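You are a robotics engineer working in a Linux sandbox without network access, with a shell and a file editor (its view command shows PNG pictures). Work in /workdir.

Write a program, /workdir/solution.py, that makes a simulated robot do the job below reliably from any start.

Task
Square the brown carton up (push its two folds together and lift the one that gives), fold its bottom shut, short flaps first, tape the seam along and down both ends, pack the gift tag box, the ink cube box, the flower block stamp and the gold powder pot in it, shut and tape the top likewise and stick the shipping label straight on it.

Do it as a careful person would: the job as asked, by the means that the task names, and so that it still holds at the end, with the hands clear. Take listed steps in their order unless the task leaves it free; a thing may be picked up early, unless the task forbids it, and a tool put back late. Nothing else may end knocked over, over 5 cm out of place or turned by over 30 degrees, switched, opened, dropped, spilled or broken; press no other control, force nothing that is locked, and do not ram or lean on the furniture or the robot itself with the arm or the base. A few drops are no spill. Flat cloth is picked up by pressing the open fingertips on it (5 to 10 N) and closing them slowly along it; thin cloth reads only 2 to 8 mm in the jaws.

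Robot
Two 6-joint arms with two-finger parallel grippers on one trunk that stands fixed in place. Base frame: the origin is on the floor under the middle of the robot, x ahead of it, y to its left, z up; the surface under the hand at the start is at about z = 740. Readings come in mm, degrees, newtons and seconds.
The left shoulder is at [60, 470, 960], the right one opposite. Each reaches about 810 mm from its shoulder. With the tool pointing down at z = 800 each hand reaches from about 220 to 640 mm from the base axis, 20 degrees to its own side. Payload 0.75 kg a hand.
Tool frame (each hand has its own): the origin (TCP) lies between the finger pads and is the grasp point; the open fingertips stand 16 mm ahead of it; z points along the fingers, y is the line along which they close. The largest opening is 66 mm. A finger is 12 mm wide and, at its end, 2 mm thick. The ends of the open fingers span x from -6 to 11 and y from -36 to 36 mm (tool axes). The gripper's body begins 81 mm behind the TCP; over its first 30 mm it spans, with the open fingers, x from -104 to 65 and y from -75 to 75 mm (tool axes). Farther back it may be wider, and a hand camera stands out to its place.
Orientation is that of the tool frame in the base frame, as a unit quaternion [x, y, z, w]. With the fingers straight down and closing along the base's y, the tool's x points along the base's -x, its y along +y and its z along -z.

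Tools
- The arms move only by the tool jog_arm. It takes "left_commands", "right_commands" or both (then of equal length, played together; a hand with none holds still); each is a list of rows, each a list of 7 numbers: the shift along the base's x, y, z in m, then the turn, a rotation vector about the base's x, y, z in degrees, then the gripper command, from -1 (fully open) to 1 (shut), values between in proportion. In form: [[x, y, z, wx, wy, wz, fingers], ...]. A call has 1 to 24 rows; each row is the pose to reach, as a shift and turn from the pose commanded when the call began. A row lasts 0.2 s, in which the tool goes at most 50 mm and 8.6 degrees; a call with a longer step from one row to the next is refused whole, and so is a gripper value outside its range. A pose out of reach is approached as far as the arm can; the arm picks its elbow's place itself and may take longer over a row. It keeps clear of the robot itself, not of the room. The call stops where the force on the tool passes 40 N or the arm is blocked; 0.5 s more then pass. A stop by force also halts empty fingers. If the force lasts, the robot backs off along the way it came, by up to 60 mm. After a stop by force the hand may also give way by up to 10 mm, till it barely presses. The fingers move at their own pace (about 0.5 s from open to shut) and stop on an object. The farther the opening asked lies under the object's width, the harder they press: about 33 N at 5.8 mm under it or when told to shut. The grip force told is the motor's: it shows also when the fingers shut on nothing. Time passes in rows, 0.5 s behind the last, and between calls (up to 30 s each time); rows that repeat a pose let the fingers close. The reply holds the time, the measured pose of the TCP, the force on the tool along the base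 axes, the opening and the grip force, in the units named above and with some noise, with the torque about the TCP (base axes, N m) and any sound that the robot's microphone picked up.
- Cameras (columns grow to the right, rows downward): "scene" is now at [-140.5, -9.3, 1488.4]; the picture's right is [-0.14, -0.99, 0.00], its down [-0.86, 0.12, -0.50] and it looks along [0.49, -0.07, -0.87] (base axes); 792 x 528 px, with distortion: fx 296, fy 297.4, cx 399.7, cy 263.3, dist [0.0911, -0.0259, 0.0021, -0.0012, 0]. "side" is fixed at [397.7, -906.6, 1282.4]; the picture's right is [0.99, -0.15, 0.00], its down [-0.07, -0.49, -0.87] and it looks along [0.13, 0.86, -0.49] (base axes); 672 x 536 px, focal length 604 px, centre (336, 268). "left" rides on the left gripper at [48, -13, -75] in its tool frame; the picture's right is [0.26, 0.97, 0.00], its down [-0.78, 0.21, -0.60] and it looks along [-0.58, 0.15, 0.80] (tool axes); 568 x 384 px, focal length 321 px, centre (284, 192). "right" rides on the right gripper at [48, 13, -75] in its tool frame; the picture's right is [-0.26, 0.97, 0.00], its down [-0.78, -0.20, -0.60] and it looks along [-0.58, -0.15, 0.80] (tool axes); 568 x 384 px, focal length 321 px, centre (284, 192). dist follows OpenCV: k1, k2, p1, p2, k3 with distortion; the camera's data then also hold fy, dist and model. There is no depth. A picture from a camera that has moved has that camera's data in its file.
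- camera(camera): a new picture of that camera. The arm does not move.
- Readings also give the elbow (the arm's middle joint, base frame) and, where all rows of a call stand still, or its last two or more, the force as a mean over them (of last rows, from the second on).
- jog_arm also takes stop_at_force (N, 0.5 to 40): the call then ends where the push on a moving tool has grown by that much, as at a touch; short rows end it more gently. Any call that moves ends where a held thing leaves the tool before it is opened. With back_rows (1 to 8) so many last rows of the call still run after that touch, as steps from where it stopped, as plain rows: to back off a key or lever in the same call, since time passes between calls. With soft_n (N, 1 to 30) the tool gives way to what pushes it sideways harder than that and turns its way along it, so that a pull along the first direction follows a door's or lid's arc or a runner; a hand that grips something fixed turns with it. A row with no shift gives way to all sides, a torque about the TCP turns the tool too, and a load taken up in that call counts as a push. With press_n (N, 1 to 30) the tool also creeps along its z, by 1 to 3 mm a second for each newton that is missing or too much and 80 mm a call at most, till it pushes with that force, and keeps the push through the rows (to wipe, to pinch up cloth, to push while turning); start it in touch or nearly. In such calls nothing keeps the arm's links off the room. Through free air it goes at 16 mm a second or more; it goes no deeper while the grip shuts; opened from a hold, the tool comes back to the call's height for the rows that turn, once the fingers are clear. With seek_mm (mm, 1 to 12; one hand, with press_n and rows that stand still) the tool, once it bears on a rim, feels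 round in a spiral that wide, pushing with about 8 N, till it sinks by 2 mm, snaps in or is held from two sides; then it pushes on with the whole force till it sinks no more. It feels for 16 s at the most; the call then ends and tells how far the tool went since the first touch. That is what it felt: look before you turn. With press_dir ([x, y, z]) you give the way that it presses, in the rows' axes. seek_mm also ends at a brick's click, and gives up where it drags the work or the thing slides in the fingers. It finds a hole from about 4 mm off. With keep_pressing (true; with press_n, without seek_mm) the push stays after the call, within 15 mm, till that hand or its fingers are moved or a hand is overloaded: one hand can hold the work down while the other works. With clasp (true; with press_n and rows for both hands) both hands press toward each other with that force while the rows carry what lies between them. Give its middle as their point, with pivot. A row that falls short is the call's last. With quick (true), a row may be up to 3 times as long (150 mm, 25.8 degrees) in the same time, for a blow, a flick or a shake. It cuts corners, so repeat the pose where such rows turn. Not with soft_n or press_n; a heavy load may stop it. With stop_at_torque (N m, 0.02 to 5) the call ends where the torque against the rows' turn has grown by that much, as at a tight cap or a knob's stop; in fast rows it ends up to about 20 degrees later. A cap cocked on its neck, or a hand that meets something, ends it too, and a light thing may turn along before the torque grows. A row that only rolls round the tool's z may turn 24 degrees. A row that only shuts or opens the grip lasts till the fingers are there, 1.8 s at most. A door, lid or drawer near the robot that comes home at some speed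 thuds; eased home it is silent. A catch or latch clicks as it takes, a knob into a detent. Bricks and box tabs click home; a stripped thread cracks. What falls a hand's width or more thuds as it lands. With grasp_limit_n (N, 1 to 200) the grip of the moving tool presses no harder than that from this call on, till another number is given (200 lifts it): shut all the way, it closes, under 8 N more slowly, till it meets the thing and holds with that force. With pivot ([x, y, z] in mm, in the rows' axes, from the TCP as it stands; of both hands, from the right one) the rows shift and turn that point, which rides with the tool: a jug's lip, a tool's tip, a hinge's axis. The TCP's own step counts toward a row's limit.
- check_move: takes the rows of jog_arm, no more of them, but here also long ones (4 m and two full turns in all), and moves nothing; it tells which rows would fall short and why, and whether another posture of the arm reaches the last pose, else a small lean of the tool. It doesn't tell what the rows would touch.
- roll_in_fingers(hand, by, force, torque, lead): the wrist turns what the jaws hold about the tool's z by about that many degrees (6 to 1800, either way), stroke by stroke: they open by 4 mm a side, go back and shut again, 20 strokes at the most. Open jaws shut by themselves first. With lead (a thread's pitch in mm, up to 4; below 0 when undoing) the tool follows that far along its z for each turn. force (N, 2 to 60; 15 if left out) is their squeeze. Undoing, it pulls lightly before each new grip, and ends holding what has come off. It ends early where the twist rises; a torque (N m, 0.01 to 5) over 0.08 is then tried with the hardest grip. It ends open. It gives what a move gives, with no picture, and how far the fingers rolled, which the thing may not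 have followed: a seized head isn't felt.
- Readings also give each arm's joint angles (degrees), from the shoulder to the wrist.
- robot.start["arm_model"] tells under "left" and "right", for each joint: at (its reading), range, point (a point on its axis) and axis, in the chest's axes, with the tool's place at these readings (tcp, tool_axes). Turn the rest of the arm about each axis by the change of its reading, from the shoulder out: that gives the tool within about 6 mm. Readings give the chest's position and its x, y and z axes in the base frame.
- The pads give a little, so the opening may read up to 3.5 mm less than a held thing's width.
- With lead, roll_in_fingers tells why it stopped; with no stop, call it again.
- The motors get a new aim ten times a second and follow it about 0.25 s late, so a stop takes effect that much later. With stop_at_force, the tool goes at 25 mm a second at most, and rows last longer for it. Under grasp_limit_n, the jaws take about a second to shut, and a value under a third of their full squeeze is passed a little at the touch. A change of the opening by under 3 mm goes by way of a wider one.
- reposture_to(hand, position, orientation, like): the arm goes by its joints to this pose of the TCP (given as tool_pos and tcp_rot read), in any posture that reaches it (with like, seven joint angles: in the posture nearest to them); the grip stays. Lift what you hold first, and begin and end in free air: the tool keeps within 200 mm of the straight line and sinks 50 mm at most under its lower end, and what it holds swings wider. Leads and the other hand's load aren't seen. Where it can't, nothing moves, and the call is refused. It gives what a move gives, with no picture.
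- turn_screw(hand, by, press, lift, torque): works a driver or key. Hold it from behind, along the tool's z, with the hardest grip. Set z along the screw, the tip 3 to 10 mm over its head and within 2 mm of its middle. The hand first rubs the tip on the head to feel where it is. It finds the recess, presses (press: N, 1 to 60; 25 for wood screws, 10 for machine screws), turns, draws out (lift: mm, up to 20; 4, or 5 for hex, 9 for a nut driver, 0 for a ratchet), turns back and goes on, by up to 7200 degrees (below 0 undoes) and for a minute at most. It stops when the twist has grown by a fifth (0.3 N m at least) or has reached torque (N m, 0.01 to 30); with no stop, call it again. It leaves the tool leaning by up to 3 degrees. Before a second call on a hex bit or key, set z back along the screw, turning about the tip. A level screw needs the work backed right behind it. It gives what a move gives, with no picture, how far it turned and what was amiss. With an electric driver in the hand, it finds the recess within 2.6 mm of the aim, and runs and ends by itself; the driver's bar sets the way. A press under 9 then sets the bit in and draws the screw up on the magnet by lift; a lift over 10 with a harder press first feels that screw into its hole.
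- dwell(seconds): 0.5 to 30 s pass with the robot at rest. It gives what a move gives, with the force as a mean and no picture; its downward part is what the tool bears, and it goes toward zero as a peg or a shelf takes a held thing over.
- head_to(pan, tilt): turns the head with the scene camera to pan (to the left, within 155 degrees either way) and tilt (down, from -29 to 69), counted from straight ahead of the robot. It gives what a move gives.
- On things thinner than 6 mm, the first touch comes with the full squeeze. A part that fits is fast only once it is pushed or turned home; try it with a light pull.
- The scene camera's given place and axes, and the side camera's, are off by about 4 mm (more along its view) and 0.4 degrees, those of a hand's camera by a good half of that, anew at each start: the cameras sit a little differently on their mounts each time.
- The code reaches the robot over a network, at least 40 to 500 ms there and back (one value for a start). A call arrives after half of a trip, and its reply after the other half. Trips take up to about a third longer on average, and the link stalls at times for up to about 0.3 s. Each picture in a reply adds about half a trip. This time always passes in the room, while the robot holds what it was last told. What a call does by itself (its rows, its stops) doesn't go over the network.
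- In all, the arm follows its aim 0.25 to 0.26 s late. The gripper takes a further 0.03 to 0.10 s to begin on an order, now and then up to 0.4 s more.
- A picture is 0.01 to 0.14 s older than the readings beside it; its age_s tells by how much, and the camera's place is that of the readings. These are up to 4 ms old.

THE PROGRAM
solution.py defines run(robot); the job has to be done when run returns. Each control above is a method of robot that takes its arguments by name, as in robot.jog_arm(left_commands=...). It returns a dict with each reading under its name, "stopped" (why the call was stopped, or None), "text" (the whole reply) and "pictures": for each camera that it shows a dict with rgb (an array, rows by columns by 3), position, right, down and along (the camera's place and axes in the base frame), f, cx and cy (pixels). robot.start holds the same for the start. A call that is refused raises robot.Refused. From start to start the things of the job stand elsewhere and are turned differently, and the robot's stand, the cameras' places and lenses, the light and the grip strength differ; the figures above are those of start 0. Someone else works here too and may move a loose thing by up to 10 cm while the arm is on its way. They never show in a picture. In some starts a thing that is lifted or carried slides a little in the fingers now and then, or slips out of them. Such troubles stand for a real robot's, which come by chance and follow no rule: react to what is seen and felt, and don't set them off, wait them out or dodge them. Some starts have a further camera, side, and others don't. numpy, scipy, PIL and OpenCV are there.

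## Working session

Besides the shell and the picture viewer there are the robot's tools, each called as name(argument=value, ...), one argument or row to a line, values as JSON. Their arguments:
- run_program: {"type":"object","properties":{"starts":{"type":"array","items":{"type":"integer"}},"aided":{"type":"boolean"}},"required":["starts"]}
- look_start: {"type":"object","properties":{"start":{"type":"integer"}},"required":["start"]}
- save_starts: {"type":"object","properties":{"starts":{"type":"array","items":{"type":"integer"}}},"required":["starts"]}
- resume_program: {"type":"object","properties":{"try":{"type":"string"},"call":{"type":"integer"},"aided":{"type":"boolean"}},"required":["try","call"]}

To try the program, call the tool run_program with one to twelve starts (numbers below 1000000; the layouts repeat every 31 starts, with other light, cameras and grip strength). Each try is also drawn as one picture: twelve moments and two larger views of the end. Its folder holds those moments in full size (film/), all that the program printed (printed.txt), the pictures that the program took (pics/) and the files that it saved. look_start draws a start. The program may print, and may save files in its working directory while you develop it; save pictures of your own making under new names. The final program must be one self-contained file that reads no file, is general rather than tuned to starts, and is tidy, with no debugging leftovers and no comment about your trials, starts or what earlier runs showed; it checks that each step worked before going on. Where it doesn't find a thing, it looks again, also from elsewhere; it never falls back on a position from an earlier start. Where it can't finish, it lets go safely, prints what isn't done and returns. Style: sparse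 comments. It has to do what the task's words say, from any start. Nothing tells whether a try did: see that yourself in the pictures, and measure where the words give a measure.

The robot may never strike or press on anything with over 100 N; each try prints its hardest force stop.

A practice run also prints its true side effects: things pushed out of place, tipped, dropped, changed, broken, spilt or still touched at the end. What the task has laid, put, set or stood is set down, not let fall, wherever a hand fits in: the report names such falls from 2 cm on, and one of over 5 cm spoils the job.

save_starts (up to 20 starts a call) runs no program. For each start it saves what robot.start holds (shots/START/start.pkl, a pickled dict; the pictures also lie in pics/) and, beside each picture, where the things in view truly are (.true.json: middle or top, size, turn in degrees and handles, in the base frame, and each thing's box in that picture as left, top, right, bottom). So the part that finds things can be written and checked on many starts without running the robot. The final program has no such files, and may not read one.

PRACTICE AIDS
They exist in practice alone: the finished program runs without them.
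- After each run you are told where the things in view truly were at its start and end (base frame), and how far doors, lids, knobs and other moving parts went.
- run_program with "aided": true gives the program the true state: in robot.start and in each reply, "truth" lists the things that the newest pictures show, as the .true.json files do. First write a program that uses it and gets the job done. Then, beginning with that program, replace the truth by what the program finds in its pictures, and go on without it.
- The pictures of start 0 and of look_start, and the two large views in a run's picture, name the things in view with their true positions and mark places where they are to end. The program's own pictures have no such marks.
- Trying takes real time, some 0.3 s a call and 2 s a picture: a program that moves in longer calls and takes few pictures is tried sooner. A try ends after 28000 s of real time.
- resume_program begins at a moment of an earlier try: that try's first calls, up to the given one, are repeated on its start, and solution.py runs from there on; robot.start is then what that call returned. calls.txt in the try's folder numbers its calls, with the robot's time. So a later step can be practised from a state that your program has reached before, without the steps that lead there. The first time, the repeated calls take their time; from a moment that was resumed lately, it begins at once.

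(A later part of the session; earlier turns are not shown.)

```bash
cd /workdir; ls; wc -l src/*.py dev/*.py | tail -60; cat build.py; cat src/a_core.py
```

```text
build.py
dev
last.sh
mont.py
pics
runs
shots
solution.py
src
start0
v
    12 dev/e3.py
    13 dev/e4.py
    19 dev/e5.py
    19 dev/e6.py
    20 dev/e7.py
    27 dev/e8.py
    13 dev/e9.py
    19 dev/f1.py
    20 dev/f10.py
    14 dev/f11.py
    23 dev/f12.py
    10 dev/f13.py
    22 dev/f14.py
    17 dev/f15.py
    21 dev/f16.py
     7 dev/f17.py
    13 dev/f18.py
    11 dev/f19.py
    15 dev/f2.py
    26 dev/f20.py
     9 dev/f21.py
    20 dev/f22.py
    15 dev/f23.py
    34 dev/f24.py
    18 dev/f25.py
    20 dev/f26.py
    18 dev/f27.py
    26 dev/f28.py
    46 dev/f29.py
     7 dev/f3.py
    34 dev/f30.py
    14 dev/f4.py
    15 dev/f5.py
    18 dev/f6.py
    23 dev/f7.py
    15 dev/f8.py
    12 dev/f9.py
    24 dev/fit1.py
    27 dev/fit2.py
    26 dev/fit3.py
    30 dev/fit4.py
     9 dev/g1.py
    23 dev/geo.py
    32 dev/k1.py
    15 dev/k2.py
    17 dev/k3.py
    25 dev/k4.py
    40 dev/k5.py
    18 dev/k6.py
    40 dev/kin.py
    14 dev/lay.py
    34 dev/lib0.py
    44 dev/lib1.py
    78 dev/matfit.py
     8 dev/off.py
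     9 dev/off2.py
    20 dev/ov.py
    43 dev/tc.py
    19 dev/tt.py
  3024 total
import sys,glob,json
# build.py exp.py [run ckpt] | final
src=''.join(open(f).read() for f in sorted(glob.glob('/workdir/src/*.py')))
if sys.argv[1]=='final': out=src.rstrip()+'\n'
else:
    res=None
    if len(sys.argv)>2:
        d=glob.glob(f'/workdir/runs/{sys.argv[2]}*')[0]; res=open(f'{d}/ck_{sys.argv[3]}.json').read(); j=json.loads(res)
        print('try',d.split('/')[-1],'call',j['calls'],'t',j['t'],[l.strip() for l in open(d+'/calls.txt') if l.split()[0]==str(j['calls'])])
    out=src+f'RESUME={res!r}\n'+open('/workdir/dev/devtools.py').read()+open(f'/workdir/dev/{sys.argv[1]}.py').read()
    out+='''
_run=run
def run(robot):
    try: _run(robot)
    except Exception as e:
        log('CRASH',repr(e),[f'{f.name}:{f.lineno}' for f in traceback.extract_tb(e.__traceback__)][1:])
'''
compile(out,'s','exec'); open('/workdir/solution.py','w').write(out)
import copy

import cv2
import numpy as np
from scipy.spatial.distance import cdist
from scipy.spatial.transform import Rotation

TABLE = 740.0
HANDS = ("left", "right")
SIDE = {"left": -1, "right": 1}
OPEN, SHUT = -1.0, 1.0
EX, EY, EZ = np.eye(3)


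class Failed(Exception):
    """A step could not be done."""


class Stopped(Failed):
    """The robot ended a move by itself."""


def require(ok, complaint):
    if not ok:
        raise Failed(complaint)


# ---------------------------------------------------------------- geometry

def vec(*v):
    return np.array(v, float)


def unit(v):
    return np.asarray(v, float) / np.linalg.norm(v)


def wrap(a, period=360.0):
    return (a + period / 2) % period - period / 2


def cos(a):
    return np.cos(np.radians(a))


def sin(a):
    return np.sin(np.radians(a))


def heading(v):
    return np.degrees(np.arctan2(v[1], v[0]))


def rx(a):
    c, s = cos(a), sin(a)
    return np.array([[1, 0, 0], [0, c, -s], [0, s, c]])


def ry(a):
    c, s = cos(a), sin(a)
    return np.array([[c, 0, s], [0, 1, 0], [-s, 0, c]])


def rz(a):
    c, s = cos(a), sin(a)
    return np.array([[c, -s, 0], [s, c, 0], [0, 0, 1]])


def turn(v):
    return cv2.Rodrigues(np.radians(np.asarray(v, float)))[0]


def turn_of(R):
    return Rotation.from_matrix(R).as_rotvec(degrees=True)


def frame(z, y):
    """Tool axes with the fingers along z, closing as nearly as possible along y."""
    z = unit(z)
    y = unit(np.asarray(y, float) - z * np.dot(y, z))
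    return np.column_stack([np.cross(y, z), y, z])


FLANGE = np.array([[0, 0, 1.0], [0, 1, 0], [-1, 0, 0]])


def aim(yaw, pitch=90.0, roll=0.0):
    """Tool axes that point towards yaw and down by pitch; at roll 0 the jaws close level."""
    return rz(yaw) @ ry(pitch) @ rx(roll) @ FLANGE


class Pose:
    """A rigid frame."""

    def __init__(self, p, R):
        self.p, self.R = np.asarray(p, float), np.asarray(R, float)

    def __call__(self, *local):
        return np.asarray(local[0] if len(local) == 1 else local, float) @ self.R.T + self.p

    def __matmul__(self, other):
        return Pose(self(other.p), self.R @ other.R)

    def __add__(self, shift):
        return Pose(self.p + shift, self.R)

    def __sub__(self, shift):
        return Pose(self.p - shift, self.R)

    def inv(self):
        return Pose(-self.p @ self.R, self.R.T)

    def local(self, P):
        return (np.asarray(P, float) - self.p) @ self.R

    def ahead(self, d):
        return Pose(self.p + self.R[:, 2] * d, self.R)

    def turned(self, R, about):
        return Pose(about + R @ (self.p - about), R @ self.R)

    def towards(self, other, t):
        return Pose(self.p + (other.p - self.p) * t, turn(turn_of(other.R @ self.R.T) * t) @ self.R)

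    def apart(self, other):
        return np.linalg.norm(other.p - self.p), np.linalg.norm(turn_of(other.R @ self.R.T))

    @property
    def yaw(self):
        return heading(self.R[:, 0])


def gauss_newton(residual, x, steps=6, robust=None, h=1e-3):
    """Least squares; robust gives a Cauchy scale per residual. Returns x, residuals, covariance."""
    x = np.array(x, float)
    for step in range(steps):
        e = residual(x)
        J = np.stack([(residual(x + d * h) - e) / h for d in np.eye(len(x))], 1)
        w = np.ones(len(e)) if robust is None else 1 / (1 + (e / (robust * (3 if step < steps // 3 else 1))) ** 2)
        H = J.T @ (J * w[:, None]) + 1e-9 * np.eye(len(x))
        x -= np.linalg.solve(H, J.T @ (w * e))
    return x, residual(x), np.linalg.inv(H)


# ---------------------------------------------------------------- arms

SHOULDER = {"left": vec(60, 470, 960), "right": vec(60, -470, 960)}
UPPER_ARM, FOREARM, HAND = vec(59.55, 0, 300), 300.0, 200.0
Q_LOW, Q_HIGH = vec(-175, -104, 2, -175, -105, -175), vec(175, 70, 178, 175, 126, 175)
SAG = vec(0, 0.16, 0.09, 0.2, 0.4, 0.5)
FLEX = vec(0, 0, 0.02, 0.2, 0.1, 0.1)
FRICTION = vec(0.13, 0.52, 0.5, 0.2, 0.22, 0.3)
LOAD_FRICTION = vec(0, 0.076, 0, 0, 0, 0)
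COMPLIANCE = vec(0.34, 0.2, 0.14, 0.7, 0.4, 0.6)
TIP = vec(2.5, 0, 16)
NOTHING = np.zeros(3)


def chain(hand, q):
    """The tool's pose, the joints' axes and a point on each axis."""
    s, base = SIDE[hand], SHOULDER[hand]
    R0 = rz(s * q[0])
    elbow = base + R0 @ ry(q[1]) @ UPPER_ARM
    R2 = R0 @ ry(q[1] + q[2] - 90)
    wrist = elbow + R2[:, 0] * FOREARM
    R3 = R2 @ rx(s * q[3])
    R4 = R3 @ ry(q[4])
    axes = np.array([s * EZ, R0[:, 1], R0[:, 1], s * R2[:, 0], R3[:, 1], s * R4[:, 0]])
    points = np.array([base, base, elbow, wrist, wrist, wrist])
    return Pose(wrist + R4[:, 0] * HAND, R4 @ rx(s * q[5]) @ FLANGE), axes, points


def forward(hand, q):
    return chain(hand, q)[0]


def postures(hand, pose):
    """Both joint solutions for a pose (wrist bent down, bent up); none if it is too far."""
    s = SIDE[hand]
    w = pose.p - pose.R[:, 2] * HAND - SHOULDER[hand]
    upper, offset = np.linalg.norm(UPPER_ARM), np.degrees(np.arctan2(UPPER_ARM[0], UPPER_ARM[2]))
    c = (w @ w - upper ** 2 - FOREARM ** 2) / (2 * upper * FOREARM)
    if abs(c) > 1:
        return []
    bend = np.degrees(np.arccos(c))
    q1 = heading([w[2], np.hypot(w[0], w[1])]) - heading([upper + FOREARM * c, FOREARM * sin(bend)]) - offset
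    q2 = bend + offset
    M = (rz(heading(w)) @ ry(q1 + q2 - 90)).T @ pose.R @ FLANGE.T
    q3, q5 = heading([-M[2, 0], M[1, 0]]), heading([M[0, 2], M[0, 1]])
    q4 = np.degrees(np.arccos(np.clip(M[0, 0], -1, 1)))
    return [vec(s * heading(w), q1, q2, s * wrap(q3 + k), q4 * (-1 if k else 1), s * wrap(q5 + k)) for k in (0, 180)]


def room(q):
    """Degrees left to the nearest joint limit."""
    return min((q - Q_LOW).min(), (Q_HIGH - q).min())


def inverse(hand, pose, near=None):
    found = postures(hand, pose)
    if near is None:
        found = found[:1]
    if not found:
        return None
    q = found[0] if near is None else min(found, key=lambda q: np.abs(q - near).sum())
    return q if room(q) > 0 else None


def weight_torque(hand, q, load=None):
    """Gravity's torque on each joint; load is (kg, point in the tool frame)."""
    tool, axes, points = chain(hand, q)
    base, elbow, wrist = points[0], points[2], points[3]
    masses = [(0.8, (base + 2 * elbow) / 3, 2), (0.4, 0.6 * elbow + 0.4 * wrist, 3),
              (0.4, 0.2 * elbow + 0.8 * wrist, 4), (0.9, tool(0, 0, -110), 6), (0.15, tool(-80, 0, -100), 6)]
    if load:
        masses.append((load[0], tool(load[1]), 6))
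    torque = np.zeros(6)
    for kg, place, joints in masses:
        d = place - points[:joints]
        torque[:joints] += kg * 0.00981 * (d[:, 0] * axes[:joints, 1] - d[:, 1] * axes[:joints, 0])
    return torque


class Arm:
    """One arm's calibration, and the commands that make up for its sag and friction."""

    def __init__(self, hand, reading):
        self.hand = hand
        self.offset = np.zeros(6)
        self.mount = Pose(np.zeros(3), np.eye(3))
        self.load = self.cargo = None
        self.grip, self.push, self.contact = OPEN, NOTHING, TIP
        self.way = np.zeros(6)
        self.trim = np.zeros(6)
        self.update(reading)
        self.command = self.read
        self.goal = self.q

    def update(self, reading):
        h = self.hand
        self.read = Pose(reading[h + "_tool_pos"], Rotation.from_quat(reading[h + "_tcp_rot"]).as_matrix())
        coarse = np.array(reading[h + "_joint angles"], float)[[0, 1, 3, 4, 5, 6]]
        self.q_read = coarse
        self.width = reading[h + "_gripper_width"]
        self.force = np.array(reading[h + "_contact_force"], float)

    @property
    def q(self):
        return self.q_read + self.offset + FLEX * weight_torque(self.hand, self.q_read, self.load)

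    @property
    def pose(self):
        """Where the tool truly is."""
        fine = forward(self.hand, self.q_read).inv() @ self.read
        return forward(self.hand, self.q) @ fine

    @property
    def tip(self):
        return self.pose(TIP)

    @property
    def target(self):
        """Where the tool was last meant to go."""
        return forward(self.hand, self.goal)

    def motor_angles(self, q, way, push=NOTHING):
        g = weight_torque(self.hand, q, self.load)
        tool, axes, points = chain(self.hand, q)
        effort = (axes * np.cross(tool(self.contact) - points, push)).sum(1) / 1000
        return (q - self.offset - (SAG + FLEX) * g + way * (FRICTION + LOAD_FRICTION * np.abs(g))
                + COMPLIANCE * effort + self.trim)

    def halted(self):
        """After a stop the robot commands the pose that keeps the arm where it is."""
        self.goal, self.way, self.trim, self.push = self.q, np.zeros(6), np.zeros(6), NOTHING
        self.command = forward(self.hand, self.motor_angles(self.q, self.way))

    def plan(self, track):
        """The command poses and friction directions for a run of (true joint angles, grip, push)."""
        way, before, out = self.way, self.goal, []
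        for q, _, push in track:
            way = np.clip(way + (q - before) / 0.08, -1, 1)
            out.append((forward(self.hand, self.motor_angles(q, way, push)), way))
            before = q
        return out


class Rig:
    """The robot in true coordinates."""

    def __init__(self, robot):
        self.robot = robot
        self.arms = {h: Arm(h, robot.start) for h in HANDS}
        self.head = Pose(np.zeros(3), np.eye(3))
        self.mat = None
        self.things, self.tints = {}, {}

    def __getitem__(self, hand):
        return self.arms[hand]

    def call(self, name, **args):
        reply = getattr(self.robot, name)(**args)
        if "left_tool_pos" in reply:
            for arm in self.arms.values():
                arm.update(reply)
        return reply

    def look(self, name):
        view = View(self.call("camera", camera=name)["pictures"][name], self.tints.get(name))
        view.name, self.tints[name] = name, view.tint
        if name == "scene":
            view.pose = view.pose @ self.head
        else:
            arm = self[name]
            view.on_tool = arm.read.inv() @ view.pose
            view.pose = arm.pose @ view.on_tool @ arm.mount
        return view

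    def move(self, *stops, speed=25.0, spin=6.0, hold=1, **options):
        """Straight moves through stops, each {hand: pose or (pose, grip, push)}; mm and degrees a row."""
        hands = [h for h in HANDS if any(h in stop for stop in stops)]
        tracks = {h: [(self[h].goal, self[h].grip, self[h].push)] for h in hands}
        for stop in stops:
            legs, rows = {}, 1
            for h in hands:
                q, grip, push = tracks[h][-1]
                given = stop[h] if isinstance(stop.get(h), tuple) else (stop.get(h),)
                pose, new_grip, new_push = (given + (None, None))[:3]
                if new_push is None:
                    new_push = push if pose is None else NOTHING
                start = forward(h, q)
                legs[h] = (start, pose or start, grip if new_grip is None else new_grip, push, new_push)
                far, angle = start.apart(legs[h][1])
                rows = max(rows, far / speed, angle / spin, np.linalg.norm(new_push - push) / 6)
            rows = int(np.ceil(rows - 1e-3))
            for h, (start, end, grip, push, new_push) in legs.items():
                for t in np.arange(1, rows + 1) / rows:
                    q = self.solve(h, start.towards(end, t), tracks[h][-1][0])
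                    tracks[h].append((q, grip, push + (new_push - push) * t))
        self.play({h: track[1:] for h, track in tracks.items()}, hold, **options)

    @staticmethod
    def solve(hand, pose, near):
        q = inverse(hand, pose, near)
        require(q is not None, f"the {hand} arm does not reach {np.round(pose.p)}")
        return q

    def play(self, tracks, hold, **options):
        """Sends rows of (true joint angles, grip, push)."""
        plans = {h: self[h].plan(track) for h, track in tracks.items()}
        rows, before = [], {h: self[h].command for h in tracks}
        for i in range(len(next(iter(tracks.values())))):
            steps = [before[h].apart(plans[h][i][0]) for h in tracks]
            parts = int(max(max(far / 49, angle / 8.4) for far, angle in steps)) + 1
            for t in np.arange(1, parts + 1) / parts:
                rows.append({h: (before[h].towards(plans[h][i][0], t), plans[h][i][1], *tracks[h][i]) for h in tracks})
            before = {h: plans[h][i][0] for h in tracks}
        rows += rows[-1:] * hold
        while rows:
            count = 0
            while count < min(24, len(rows)) and all(self[h].command.apart(rows[count][h][0])[1] < 170 for h in tracks):
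                count += 1
            batch, rows = rows[:count], rows[count:]
            commands = {}
            for h in tracks:
                origin = self[h].command
                commands[h + "_commands"] = [
                    [*map(float, (row[h][0].p - origin.p) / 1000), *map(float, turn_of(row[h][0].R @ origin.R.T)),
                     float(row[h][3])] for row in batch]
            reply = self.call("jog_arm", **commands, **options)
            for h in tracks:
                arm = self[h]
                arm.command, arm.way, arm.goal, arm.grip, arm.push = batch[-1][h]
            if reply["stopped"]:
                for arm in self.arms.values():
                    arm.halted()
                raise Stopped(f"a move was stopped: {reply['stopped']}")

    def go(self, hand, *poses, grip=None, push=None, **options):
        self.move(*[{hand: (pose, grip, push)} for pose in poses], **options)

    def jaws(self, hand, grip, rows=3, **options):
        self.move({hand: (None, grip)}, hold=rows, **options)

    def settle(self, *hands, within=2.0, tries=2):
        """In free air, takes out what is left between where the hands are and where they should be."""
        for _ in range(tries):
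            off = [h for h in hands if self[h].pose.apart(self[h].target)[0] > within]
            if not off:
                break
            for h in off:
                arm = self[h]
                error = arm.goal - arm.q
                back = (error * arm.way < 0) & (np.abs(error) > 0.15)
                arm.trim = np.clip(arm.trim + 0.7 * error, -2.5, 2.5)
                arm.way = np.where(back, 0.7 * np.sign(error), arm.way)
            self.play({h: [(self[h].goal, self[h].grip, NOTHING)] for h in off}, 1)

    def swing(self, hand, pose, near=None):
        """Goes by the joints, in free air."""
        arm = self[hand]
        q = self.solve(hand, pose, near)
        arm.trim, arm.push = np.zeros(6), NOTHING
        way = np.clip(q - arm.q, -1, 1)
        motors = arm.motor_angles(q, way)
        command = forward(hand, motors)
        reply = self.call("reposture_to", hand=hand, position=list(map(float, command.p)),
                          orientation=list(map(float, Rotation.from_matrix(command.R).as_quat())),
                          like=list(map(float, np.insert(motors, 2, 0))))
        arm.command, arm.goal, arm.way = command, q, way
        if reply["stopped"]:
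            arm.halted()
            raise Stopped(f"a move was stopped: {reply['stopped']}")


def opening(mm):
    """The gripper command for an opening."""
    return float(np.clip(1 - mm / 33.0, -1, 1))


def tip_at(p, R, finger=0):
    """The tool pose that has the middle of the fingertips at p, or the tip of one open finger."""
    return Pose(vec(*p) - R @ (TIP + EY * 34 * finger), R)
```

```bash
cd /workdir; cat src/b_view.py src/c_space.py
```

```text
# ---------------------------------------------------------------- pictures

MAT_COLOUR = vec(88, 133, 112)


def ramp(x, low, high):
    return np.clip((x - low) / (high - low), 0, 1)


class View:
    """A picture with its camera."""

    def __init__(self, picture, tint=None):
        self.rgb = np.asarray(picture["rgb"])
        u, _, v = np.linalg.svd(np.column_stack([picture["right"], picture["down"], picture["along"]]))
        self.pose = Pose(picture["position"], u @ v)
        self.focal = vec(picture["f"], picture.get("fy", picture["f"]))
        self.centre = vec(picture["cx"], picture["cy"]) - 0.5
        self.lens = np.array(picture.get("dist", np.zeros(5)), float)
        self.prepare(tint)

    def prepare(self, tint):
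        """Evens out the camera's brightness and colour cast; without a tint, by the mat's green."""
        self.smooth = cv2.GaussianBlur(self.rgb.astype(np.float32), (0, 0), 0.7)
        r, g, b = cv2.split(self.smooth)
        mat = (g > 1.2 * r + 3) & (g < 1.9 * r) & (g > b) & (g > 35)
        if tint is None and mat.sum() > 1500:
            tint = MAT_COLOUR / np.median(self.smooth[mat], axis=0)
        self.tint = tint
        if tint is not None:
            self.smooth *= tint.astype(np.float32)
        r, g, b = cv2.split(self.smooth)
        self.green = ramp((g - r) / (g + r + 12), 0.04, 0.14)
        self.brown = ramp((r - b) / (r + b + 12), 0.03, 0.12)

    def colour(self, name):
        """How much each pixel has a colour, from 0 to 1."""
        if name.startswith("not "):
            return 1 - self.colour(name[4:])
        if " or " in name:
            return np.maximum(*map(self.colour, name.split(" or ", 1)))
        r, g, b = cv2.split(self.smooth + 6)
        most, least = np.maximum(np.maximum(r, g), b), np.minimum(np.minimum(r, g), b)
        return {"green": lambda: self.green, "brown": lambda: self.brown,
                "white": lambda: ramp(least, 105, 140) * ramp(least / most, 0.72, 0.84),
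                "dark": lambda: 1 - ramp(most, 85, 135), "light": lambda: ramp(most, 115, 160),
                "teal": lambda: ramp(g / r, 1.12, 1.3) * np.maximum(ramp(b / g, 0.87, 0.93), ramp(g / r, 1.7, 2)),
                "purple": lambda: ramp(np.minimum(r, b) / g, 1.02, 1.12),
                "orange": lambda: ramp(r / b, 2.0, 2.6) * ramp(r, 50, 80)}[name]()

    def project(self, P):
        q = self.pose.local(P)
        depth = np.maximum(q[..., 2], 1e-3)
        x, y = np.clip(q[..., 0] / depth, -1.8, 1.8), np.clip(q[..., 1] / depth, -1.8, 1.8)
        k1, k2, p1, p2, k3 = self.lens
        r = x * x + y * y
        gain = 1 + r * (k1 + r * (k2 + r * k3))
        bent = [x * gain + 2 * p1 * x * y + p2 * (r + 2 * x * x), y * gain + p1 * (r + 2 * y * y) + 2 * p2 * x * y]
        return np.stack(bent, -1) * self.focal + self.centre

    def local_rays(self, uv):
        uv = np.asarray(uv, float)
        if not uv.size:
            return np.zeros((0, 3))
        flat = cv2.undistortPoints(((uv - self.centre) / self.focal).reshape(-1, 1, 2), np.eye(3), self.lens)
        return np.concatenate([flat.reshape(uv.shape), np.ones(uv.shape[:-1] + (1,))], -1)

    def hit(self, uv, z):
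        """Where the pixels' rays meet the height z."""
        d = self.local_rays(uv) @ self.pose.R.T
        return self.pose.p + d * ((z - self.pose.p[2]) / d[..., 2])[..., None]

    def sample(self, image, P):
        """The image's values at a 2-D array of points; NaN outside."""
        uv = self.project(P).astype(np.float32)
        return cv2.remap(image, uv[..., 0], uv[..., 1], cv2.INTER_LINEAR, borderValue=(np.nan,) * 3)


def grid(plane, xs, ys):
    X, Y = np.meshgrid(xs, ys, indexing="ij")
    return plane(np.stack([X, Y, np.zeros_like(X)], -1))


def blobs(mask, least):
    """The pixel lists (row, column) of the mask's regions, largest first."""
    count, labels, stats, _ = cv2.connectedComponentsWithStats(mask.astype(np.uint8), connectivity=4)
    order = sorted(range(1, count), key=lambda i: -stats[i, cv2.CC_STAT_AREA])
    return [np.argwhere(labels == i) for i in order if stats[i, cv2.CC_STAT_AREA] >= least]


def disc(size):
    return cv2.getStructuringElement(cv2.MORPH_ELLIPSE, (size, size))


# ---------------------------------------------------------------- calibration on the cutting mat

MAT = vec(180, 220)


def mat_marks(kind):
    """Points on the mat's rim or grid lines, and the lines' normals."""
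    points, normals = [], []
    for axis in (0, 1):
        across, along = np.eye(3)[axis], np.eye(3)[1 - axis]
        if kind == "rim":
            places, step = (-MAT[axis], MAT[axis]), 4.0
        else:
            pitch = 50 if kind == "heavy" else 10
            places, step = [c for c in range(10 - int(MAT[axis]), int(MAT[axis]), 10) if c % pitch == 0], 10.0
        for c in places:
            for t in np.arange(15 - MAT[1 - axis], MAT[1 - axis] - 14, step):
                points.append(across * c + along * t)
                normals.append(across * (np.sign(c) if kind == "rim" else 1))
    return np.array(points), np.array(normals)


MAT_MARKS = {kind: mat_marks(kind) for kind in ("rim", "heavy", "thin")}


def find_marks(view, kind, reach):
    """With the view's pose in the mat's frame: rays to the marks found, their lines and pixels per mm."""
    P, N = MAT_MARKS[kind]
    uv = view.project(P)
    seen = (view.pose.local(P)[:, 2] > 30) & (uv > -40).all(1) & (uv < np.add(view.rgb.shape[1::-1], 40)).all(1)
    if not seen.any():
        return np.zeros((0, 3)), np.zeros((0, 3)), np.zeros((0, 3)), np.zeros(0)
    P, N = P[seen], N[seen]
    T = np.cross(N, EZ)
    half, step = max(3, round(3 * view.pose.p[2] / view.focal[0])), 0.5 if reach > 5 else 0.25
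    t, k = np.arange(-reach - half, reach + half + 0.01, step), int(half / step)
    X = P[:, None] + N[:, None] * t[None, :, None]
    green = view.sample(view.green - view.brown, X)
    if kind == "rim":
        total = np.cumsum(np.nan_to_num(green), 1)
        score = (2 * total[:, k:-k] - total[:, :-2 * k] - total[:, 2 * k:]) / (2 * k)
        found = score.max(1) > 0.62
        slope = np.nan_to_num(np.gradient(view.sample(view.smooth[..., 0] - view.smooth[..., 1], X), axis=1))
        weight = np.clip(slope[:, k:-k], 0, None) ** 2
    else:
        light = np.log(1 + sum(view.sample(view.smooth[..., 1], X + T[:, None] * s) for s in (-2.5, 0, 2.5)))
        score = np.nan_to_num(light[:, k:-k] - np.maximum(light[:, :-2 * k], light[:, 2 * k:]), nan=-1)
        score[~((green[:, :-2 * k] > 0.3) & (green[:, 2 * k:] > 0.3))] = -1
        found = score.max(1) > (0.12 if kind == "heavy" else 0.035)
        weight = np.clip(score - 0.5 * score.max(1, keepdims=True), 0, None)
    weight = weight * (np.abs(np.arange(score.shape[1]) - score.argmax(1)[:, None]) <= 0.7 * k)
    Q = P + N * ((weight * t[k:-k]).sum(1) / (weight.sum(1) + 1e-9))[:, None]
    uv = view.project(Q)
    a, b = view.project(Q + T) - uv, view.project(Q + N) - uv
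    scale = np.abs(a[:, 0] * b[:, 1] - a[:, 1] * b[:, 0]) / (np.linalg.norm(a, axis=1) + 1e-9)
    if kind == "thin":
        found &= scale > 0.6
    return view.local_rays(uv[found]), P[found], N[found], scale[found]


def mark_errors(camera, marks):
    rays, P, N, scale = marks
    d = rays @ camera.R.T
    return ((camera.p - d * (camera.p[2] / d[:, 2])[:, None] - P) * N).sum(1) * scale


def nudge(x):
    return Pose(x[:3], turn(x[3:6]))


def register(view, mat, stages):
    """Aligns a picture with the mat, coarse to fine. Returns the marks and the camera in the mat's frame."""
    view = copy.copy(view)
    view.pose = start = mat.inv() @ view.pose
    x = np.zeros(6)
    for kinds, tolerance, (mm, degrees) in stages:
        marks = [np.concatenate(part) for part in zip(*[find_marks(view, *kind) for kind in kinds])]
        if len(marks[0]) < 30:
            return None
        x, e, _ = gauss_newton(lambda x: np.r_[mark_errors(start @ nudge(x), marks), x[:3] / mm, x[3:] / degrees],
                               x, 8, np.r_[np.full(len(marks[0]), tolerance), np.full(6, 1e3)])
        view.pose = start @ nudge(x)
    good = np.abs(e[:-6]) < 0.6
    if good.sum() < 100 or np.median(np.abs(e[:-6])) > 0.25:
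        return None
    return [part[good] for part in marks], view.pose


SCENE_STAGES = [([("rim", 25)], 3, (1, 0.2)), ([("rim", 10)], 1, (2, 0.3)), ([("rim", 5)], 0.5, (8, 0.8))]
HAND_STAGES = [([("rim", 35)], 4, (0.7, 0.2)), ([("rim", 12)], 1.5, (0.7, 0.2)),
               ([("rim", 8), ("heavy", 8)], 1.5, (10, 3)), ([("rim", 5), ("heavy", 5)], 1.5, (10, 3)),
               ([("rim", 3), ("thin", 3)], 0.5, (30, 10)), ([("rim", 3), ("thin", 2)], 0.5, (30, 10))]


def find_mat(view):
    """The mat's frame: the place where a green rectangle of its size has the best rim."""
    xs, ys = np.arange(100, 850, 4.0), np.arange(-500, 600, 4.0)
    green = np.nan_to_num(view.sample(view.green - view.brown, grid(Pose(EZ * TABLE, np.eye(3)), xs, ys)))
    X, Y = np.meshgrid(np.arange(-260, 261, 4.0), np.arange(-280, 281, 4.0), indexing="ij")
    best = (0, None)
    for yaw in np.arange(-12, 12.1, 1.5):
        out = np.maximum(np.abs(X * cos(yaw) + Y * sin(yaw)) - MAT[0], np.abs(Y * cos(yaw) - X * sin(yaw)) - MAT[1])
        kernel = (-np.sign(out) * (np.abs(out) < 16)).astype(np.float32)
        score = cv2.filter2D(green, -1, kernel / np.abs(kernel).sum(), borderType=cv2.BORDER_CONSTANT)
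        i, j = np.unravel_index(score.argmax(), score.shape)
        if score[i, j] > best[0]:
            best = (score[i, j], Pose((xs[i], ys[j], TABLE), rz(yaw)))
    return best[1] if best[0] > 0.2 else None


class Calibration:
    """Joint offsets, camera mounts and the mat's place, fitted to all pictures of the mat at once."""

    SPREAD = np.r_[10, 10, 1.5, np.tile(np.r_[[1.5] * 6, [2.0] * 3, [0.25] * 3], 2), 3, 3, 5, [0.4] * 3]

    def __init__(self, rig, scene, mat):
        self.rig, self.scene, self.mat = rig, scene.pose, mat
        self.shots, self.x = [], np.zeros(len(self.SPREAD))

    def add(self, view):
        found = register(view, self.rig.mat, SCENE_STAGES if view.name == "scene" else HAND_STAGES)
        if found is None:
            return False
        marks, camera = found
        _, _, covariance = gauss_newton(lambda x: mark_errors(camera @ nudge(x), marks) / 0.5, np.zeros(6), 1)
        floor = np.diag(np.r_[[0.3] * 3, [0.08] * 3] ** 2) * (0.05 if view.name == "scene" else 1)
        shot = {"name": view.name, "camera": camera, "weight": np.linalg.cholesky(np.linalg.inv(covariance + floor)).T}
        if view.name != "scene":
            arm = self.rig[view.name]
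            shot["q"] = arm.q - arm.offset
            shot["on_tool"] = forward(view.name, arm.q_read).inv() @ arm.read @ view.on_tool
        self.shots.append(shot)
        self.fit()
        return True

    def unpack(self, x):
        arms = {h: (x[3 + 12 * i:9 + 12 * i], nudge(x[9 + 12 * i:])) for i, h in enumerate(HANDS)}
        return Pose(self.mat.p + vec(x[0], x[1], 0), rz(x[2]) @ self.mat.R), arms, nudge(x[27:])

    def errors(self, x):
        mat, arms, head = self.unpack(x)
        out = []
        for shot in self.shots:
            name = shot["name"]
            if name == "scene":
                camera = self.scene @ head
            else:
                camera = forward(name, shot["q"] + arms[name][0]) @ shot["on_tool"] @ arms[name][1]
            miss = (mat @ shot["camera"]).inv() @ camera
            out.append(shot["weight"] @ np.r_[miss.p, np.degrees(cv2.Rodrigues(miss.R)[0].ravel())])
        return np.array(out)

    def fit(self):
        robust = np.r_[np.full(6 * len(self.shots), 3.0), np.full(len(self.x), 1e3)]
        self.x = gauss_newton(lambda x: np.r_[self.errors(x).ravel(), x / self.SPREAD], self.x, 3, robust)[0]
        self.rig.mat, arms, self.rig.head = self.unpack(self.x)
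        for h in HANDS:
            self.rig[h].offset, self.rig[h].mount = arms[h]

    def count(self, name):
        fits = np.linalg.norm(self.errors(self.x), axis=1) < 8
        return sum(ok and shot["name"] == name for ok, shot in zip(fits, self.shots))


def rest_pose(hand):
    return Pose((330, -SIDE[hand] * 520, 1060), aim(0))


def survey_pose(hand, spot, yaw, pitch, roll, distance):
    """The tool pose whose camera sees spot between the fingers; angles as for the right hand."""
    s = SIDE[hand]
    R = aim(s * yaw, pitch, s * roll)
    return Pose(spot - R @ (unit([-0.4, -0.1 * s, 0.9]) * distance + vec(48, 13 * s, -75)), R)


SURVEY = [((-130, -170), 20, 95, 0, 330), ((-130, -170), 50, 80, 100, 300), ((130, -170), 30, 80, -90, 310),
          ((-110, 150), 65, 55, 150, 330), ((130, -170), 80, 30, 160, 300), ((-130, -170), 100, 55, 80, 280),
          ((-130, -170), 0, 60, -110, 290), ((130, 150), 45, 60, 0, 380), ((130, -170), 40, 75, 20, 300),
          ((-130, -170), 60, 60, -150, 300)]


def calibrate(rig):
    rig.move({h: rest_pose(h) for h in HANDS}, speed=45)
    for pan, tilt in ((2, 50), (-10, 45), (15, 55)):
        rig.call("head_to", pan=pan, tilt=tilt)
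        scene = rig.look("scene")
        rig.mat = find_mat(scene)
        if rig.mat is not None:
            fit = Calibration(rig, scene, rig.mat)
            if fit.add(scene):
                break
    else:
        raise Failed("the cutting mat was not found")
    for hand in HANDS:
        for (x, y), *angles in SURVEY:
            pose = survey_pose(hand, rig.mat(x, SIDE[hand] * y, 0), *angles)
            if fit.count(hand) < 6 and inverse(hand, pose) is not None:
                rig.swing(hand, pose)
                fit.add(rig.look(hand))
        rig.swing(hand, rest_pose(hand))
        if fit.count(hand) < 3:
            raise Failed(f"the {hand} arm could not be calibrated")
    return fit


# ---------------------------------------------------------------- keeping clear

def block(pose, low, high):
    """A box given by two corners in a frame, as (frame of its middle, half sizes)."""
    low, high = vec(*low), vec(*high)
    return Pose(pose((low + high) / 2), pose.R), np.abs(high - low) / 2


WORLD = Pose(np.zeros(3), np.eye(3))


def hand_balls(hand, width, cargo):
    """Balls (x, y, z, radius) in the tool frame that cover the cargo, the fingers and then the hand's body."""
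    balls = [] if cargo is None else list(cargo)
    for z in (13, 4, -8, -22, -38, -55, -72):
        radius = min(2.5 + (16 - z) * 0.16, 12)
        spread = min(6 + (16 - z) * 0.3, 27) - radius
        balls += [(1.5 + a * spread, b * (width / 2 + radius - 1), z, radius) for a in (-1, 1) for b in (-1, 1)]
    balls += [(x, y, -97, 16) for x in (-8, 10) for y in np.linspace(-61, 61, 7)]
    s = SIDE[hand]
    balls += [(52, 13 * s, -92, 15), (32, 13 * s, -100, 10), (-10, 0, -135, 29), (-5, 0, -168, 29), (0, 0, -200, 33),
              (-55, 0, -138, 17), (-88, -6, -126, 26), (-88, 6, -126, 26)]
    return np.array(balls, float)


BODY = 22


def arm_balls(hand, q, local):
    tool, _, points = chain(hand, q)
    forearm = points[3] + np.linspace(0.12, 1, 9)[:, None] * (points[2] - points[3])
    return np.r_[tool(local[:, :3]), forearm], np.r_[local[:, 3], 38, 40, 38, np.full(6, 30.0)]


def obstacles(rig, without):
    """(name, frame, half sizes) of each block of the room and of the things."""
    return [(name, *part) for name, thing in rig.things.items() if name not in without
            for part in (thing if isinstance(thing, list) else thing.blocks())]


class Space:
    """What one arm has to keep clear of; its fingers and cargo may meet what is named in touching."""

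    def __init__(self, rig, hand, without=(), touching=(), other=True, width=66, cargo=None):
        self.hand = hand
        self.local = hand_balls(hand, width, rig[hand].cargo if cargo is None else cargo)
        self.names, frames, halves = zip(*obstacles(rig, without))
        self.axes, self.middles = np.array([f.R for f in frames]), np.array([f.p @ f.R for f in frames])
        self.halves = np.array(halves)
        self.allowed = np.outer(np.isin(self.names, touching), np.arange(len(self.local) + 9) < len(self.local) - BODY)
        mate = rig[HANDS[hand == "left"]]
        self.other = arm_balls(mate.hand, mate.q, hand_balls(mate.hand, mate.width, mate.cargo)) if other else None

    def gaps(self, q):
        """The distance to each block and to the other arm."""
        centres, radii = arm_balls(self.hand, q, self.local)
        out = np.abs(centres @ self.axes - self.middles[:, None]) - self.halves[:, None]
        gaps = np.linalg.norm(np.maximum(out, 0), axis=2) + np.minimum(out.max(2), 0) - radii
        gaps = np.where(self.allowed, 999, gaps).min(1)
        if self.other is None:
            return gaps
        return np.r_[gaps, (cdist(centres, self.other[0]) - radii[:, None] - self.other[1]).min()]

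    def route(self, start, goal, margin=25.0):
        """Joint angles to pass through; the margin shrinks near ends that are themselves close to something."""
        ends = [(q, self.gaps(q)) for q in (start, goal)]

        def free(a, b):
            way = joint_line(a, b, 14)
            for q in way[np.argsort(-np.arange(len(way)) * 0.618 % 1)]:
                need = np.min([g - 2 + 0.15 * np.abs((q - e) * LEVER).sum() for e, g in ends], axis=0)
                if (self.gaps(q) < np.minimum(need, margin)).any():
                    return False
            return True

        if free(start, goal):
            return [goal]
        rng = np.random.default_rng(0)
        trees = [[[start]], [[goal]]]
        for _ in range(500):
            side = int(len(trees[0]) > len(trees[1])) if rng.random() < 0.7 else rng.integers(2)
            path = trees[side][rng.integers(len(trees[side]))]
            pose = forward(self.hand, path[-1])
            shift = (-pose.R[:, 2] * rng.uniform(0, 90) + EZ * rng.uniform(0, 90) + rng.normal(0, 20, 3)
                     + unit(SHOULDER[self.hand] - pose.p) * rng.uniform(0, 70))
            via = inverse(self.hand, pose + shift * rng.uniform(0.3, 1), path[-1])
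            if via is not None and len(path) > 1 and rng.random() < 0.5:
                via[3:] += ((goal, start)[side] - via)[3:] * rng.random(3)
            if via is None or abs(via[4]) < 12 or not free(path[-1], via):
                continue
            trees[side].append(path + [via])
            for mate in sorted(trees[1 - side], key=lambda p: len(p) + rng.random())[:4] + trees[1 - side][-2:]:
                if free(via, mate[-1]):
                    whole = path + [via] + mate[::-1]
                    whole = whole[::-1] if side else whole
                    short = [start]
                    while len(whole) > 1:
                        whole = whole[next(i for i in range(len(whole) - 1, 0, -1)
                                           if i == 1 or free(whole[0], whole[i])):]
                        short.append(whole[0])
                    return short[1:]
        raise Failed(f"no free way for the {self.hand} arm")


LEVER = vec(7, 6, 5, 2, 3, 1)


def joint_line(a, b, step):
    """Joint angles from a to b; where the wrist passes through straight, the other joints wait."""
    corners = [a, b]
    if a[4] * b[4] < 0:
        middle = a + (b - a) * a[4] / (a[4] - b[4])
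        corners[1:1] = [middle + np.eye(6)[4] * 11 * np.sign(end[4]) for end in (a, b)]
    out = []
    for a, b in zip(corners, corners[1:]):
        count = int(max(np.abs((b - a) * LEVER).sum() / step, np.abs(b - a).max() / 8)) + 1
        out += [a + (b - a) * t for t in np.arange(1, count + 1) / count]
    return np.array(out)


def follow(hand, q, poses):
    """The joint angles along straight moves through poses, and the least room to limits and wrist flips."""
    track, least = [q], room(q)
    for a, b in zip(poses, poses[1:]):
        far, angle = a.apart(b)
        count = int(max(far / 20, angle / 8)) + 1
        for t in np.arange(1, count + 1) / count:
            q = inverse(hand, a.towards(b, t), track[-1])
            if q is None:
                return track, -1
            least = min(least, room(q), 35 - np.abs(q - track[-1]).max(), abs(q[4]) + 2)
            track.append(q)
    return track, least


def posture_for(rig, hand, poses):
    """The posture in which to begin a run of poses, or None; of the roomy ones, the nearest."""
    rated = [(follow(hand, q, poses)[1], q) for q in postures(hand, poses[0])]
    rated = [(min(least, 15) - np.abs(q - rig[hand].q).sum() / 100, q) for least, q in rated if least > 1]
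    return max(rated, key=lambda r: r[0])[1] if rated else None


def travel(rig, hand, *poses, grip=None, margin=25.0):
    """Goes through free air to the first pose, in a posture that suits the poses after it."""
    arm = rig[hand]
    goal = posture_for(rig, hand, poses)
    require(goal is not None, f"the {hand} arm does not reach {np.round(poses[0].p)}")
    grip = arm.grip if grip is None else grip
    route = [arm.goal] + Space(rig, hand, width=max(arm.width, 33 * (1 - grip))).route(arm.goal, goal, margin)
    arm.trim = np.zeros(6)
    rig.play({hand: [(q, grip, NOTHING) for a, b in zip(route, route[1:]) for q in joint_line(a, b, 55)]}, 1)
    if np.abs(arm.q - goal).max() > 20:
        rig.swing(hand, poses[0], goal)


def park(rig, *hands):
    for hand in hands:
        if rig[hand].target.apart(rest_pose(hand))[0] > 5:
            travel(rig, hand, rest_pose(hand))


# ---------------------------------------------------------------- choosing among ways

def ease(rig, hand, poses, load=None, strain=12.9, clear=12.0, without=("carton",), touching=("table",), **held):
    """How easily an arm runs through poses: 1 with room to spare, below 0 not at all."""
    best, space = -1, None
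    for q in postures(hand, poses[0]):
        track, least = follow(hand, q, poses)
        if least > 1 and best < 1:
            space = space or Space(rig, hand, without, touching, False, **held)
            track = track[::2] + track[-1:]
            gap = min(space.gaps(q).min() for q in track)
            torque = max(abs(weight_torque(hand, q, load)[1]) for q in track)
            best = max(best, min(least / 12, (gap + 3) / (clear + 3), (strain - torque) / 1.2))
    return best


def choose(options, rate, purpose):
    """The first option whose ratings all reach 1, else the one whose worst rating is best."""
    best, chosen = 0, None
    for option in options:
        least = 1
        for rating in rate(option):
            least = min(least, rating)
            if least <= best:
                break
        else:
            best, chosen = least, option
            if best == 1:
                break
    require(chosen is not None, f"there is no room {purpose}")
    return chosen


def spots(x, y, z, yaws, reach=130, step=20):
    """Level frames round a favourite place; the nearer ones and the first yaws come first."""
    offsets = np.arange(-(reach // step), reach // step + 1) * step
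    ranked = sorted((np.hypot(a, b) + 2 * abs(yaw - yaws[0]), a, b, yaw) for a in offsets for b in offsets
                    for yaw in yaws if np.hypot(a, b) <= reach)
    return [Pose((x + a, y + b, z), rz(yaw)) for _, a, b, yaw in ranked]


def footprints(rig, *without):
    """Points round the foot of all that stands on the table."""
    return np.concatenate([pose(rectangle(*half[:2], 0, 12)[:, 0])
                           for _, pose, half in obstacles(rig, ("table", "carton") + without)])


def floor_gap(points, pose, half):
    """How far a level rectangle keeps from the points."""
    out = np.abs(pose.local(points)[..., :2]) - half
    return (np.linalg.norm(np.maximum(out, 0), axis=-1) + np.minimum(out.max(-1), 0)).min(-1)


def overhang(rig, pose, half):
    """How far a level rectangle sticks out over the mat's near rim."""
    return -MAT[0] - rig.mat.local(pose(rectangle(*half, 0)[:, 0]))[:, 0].min()
```

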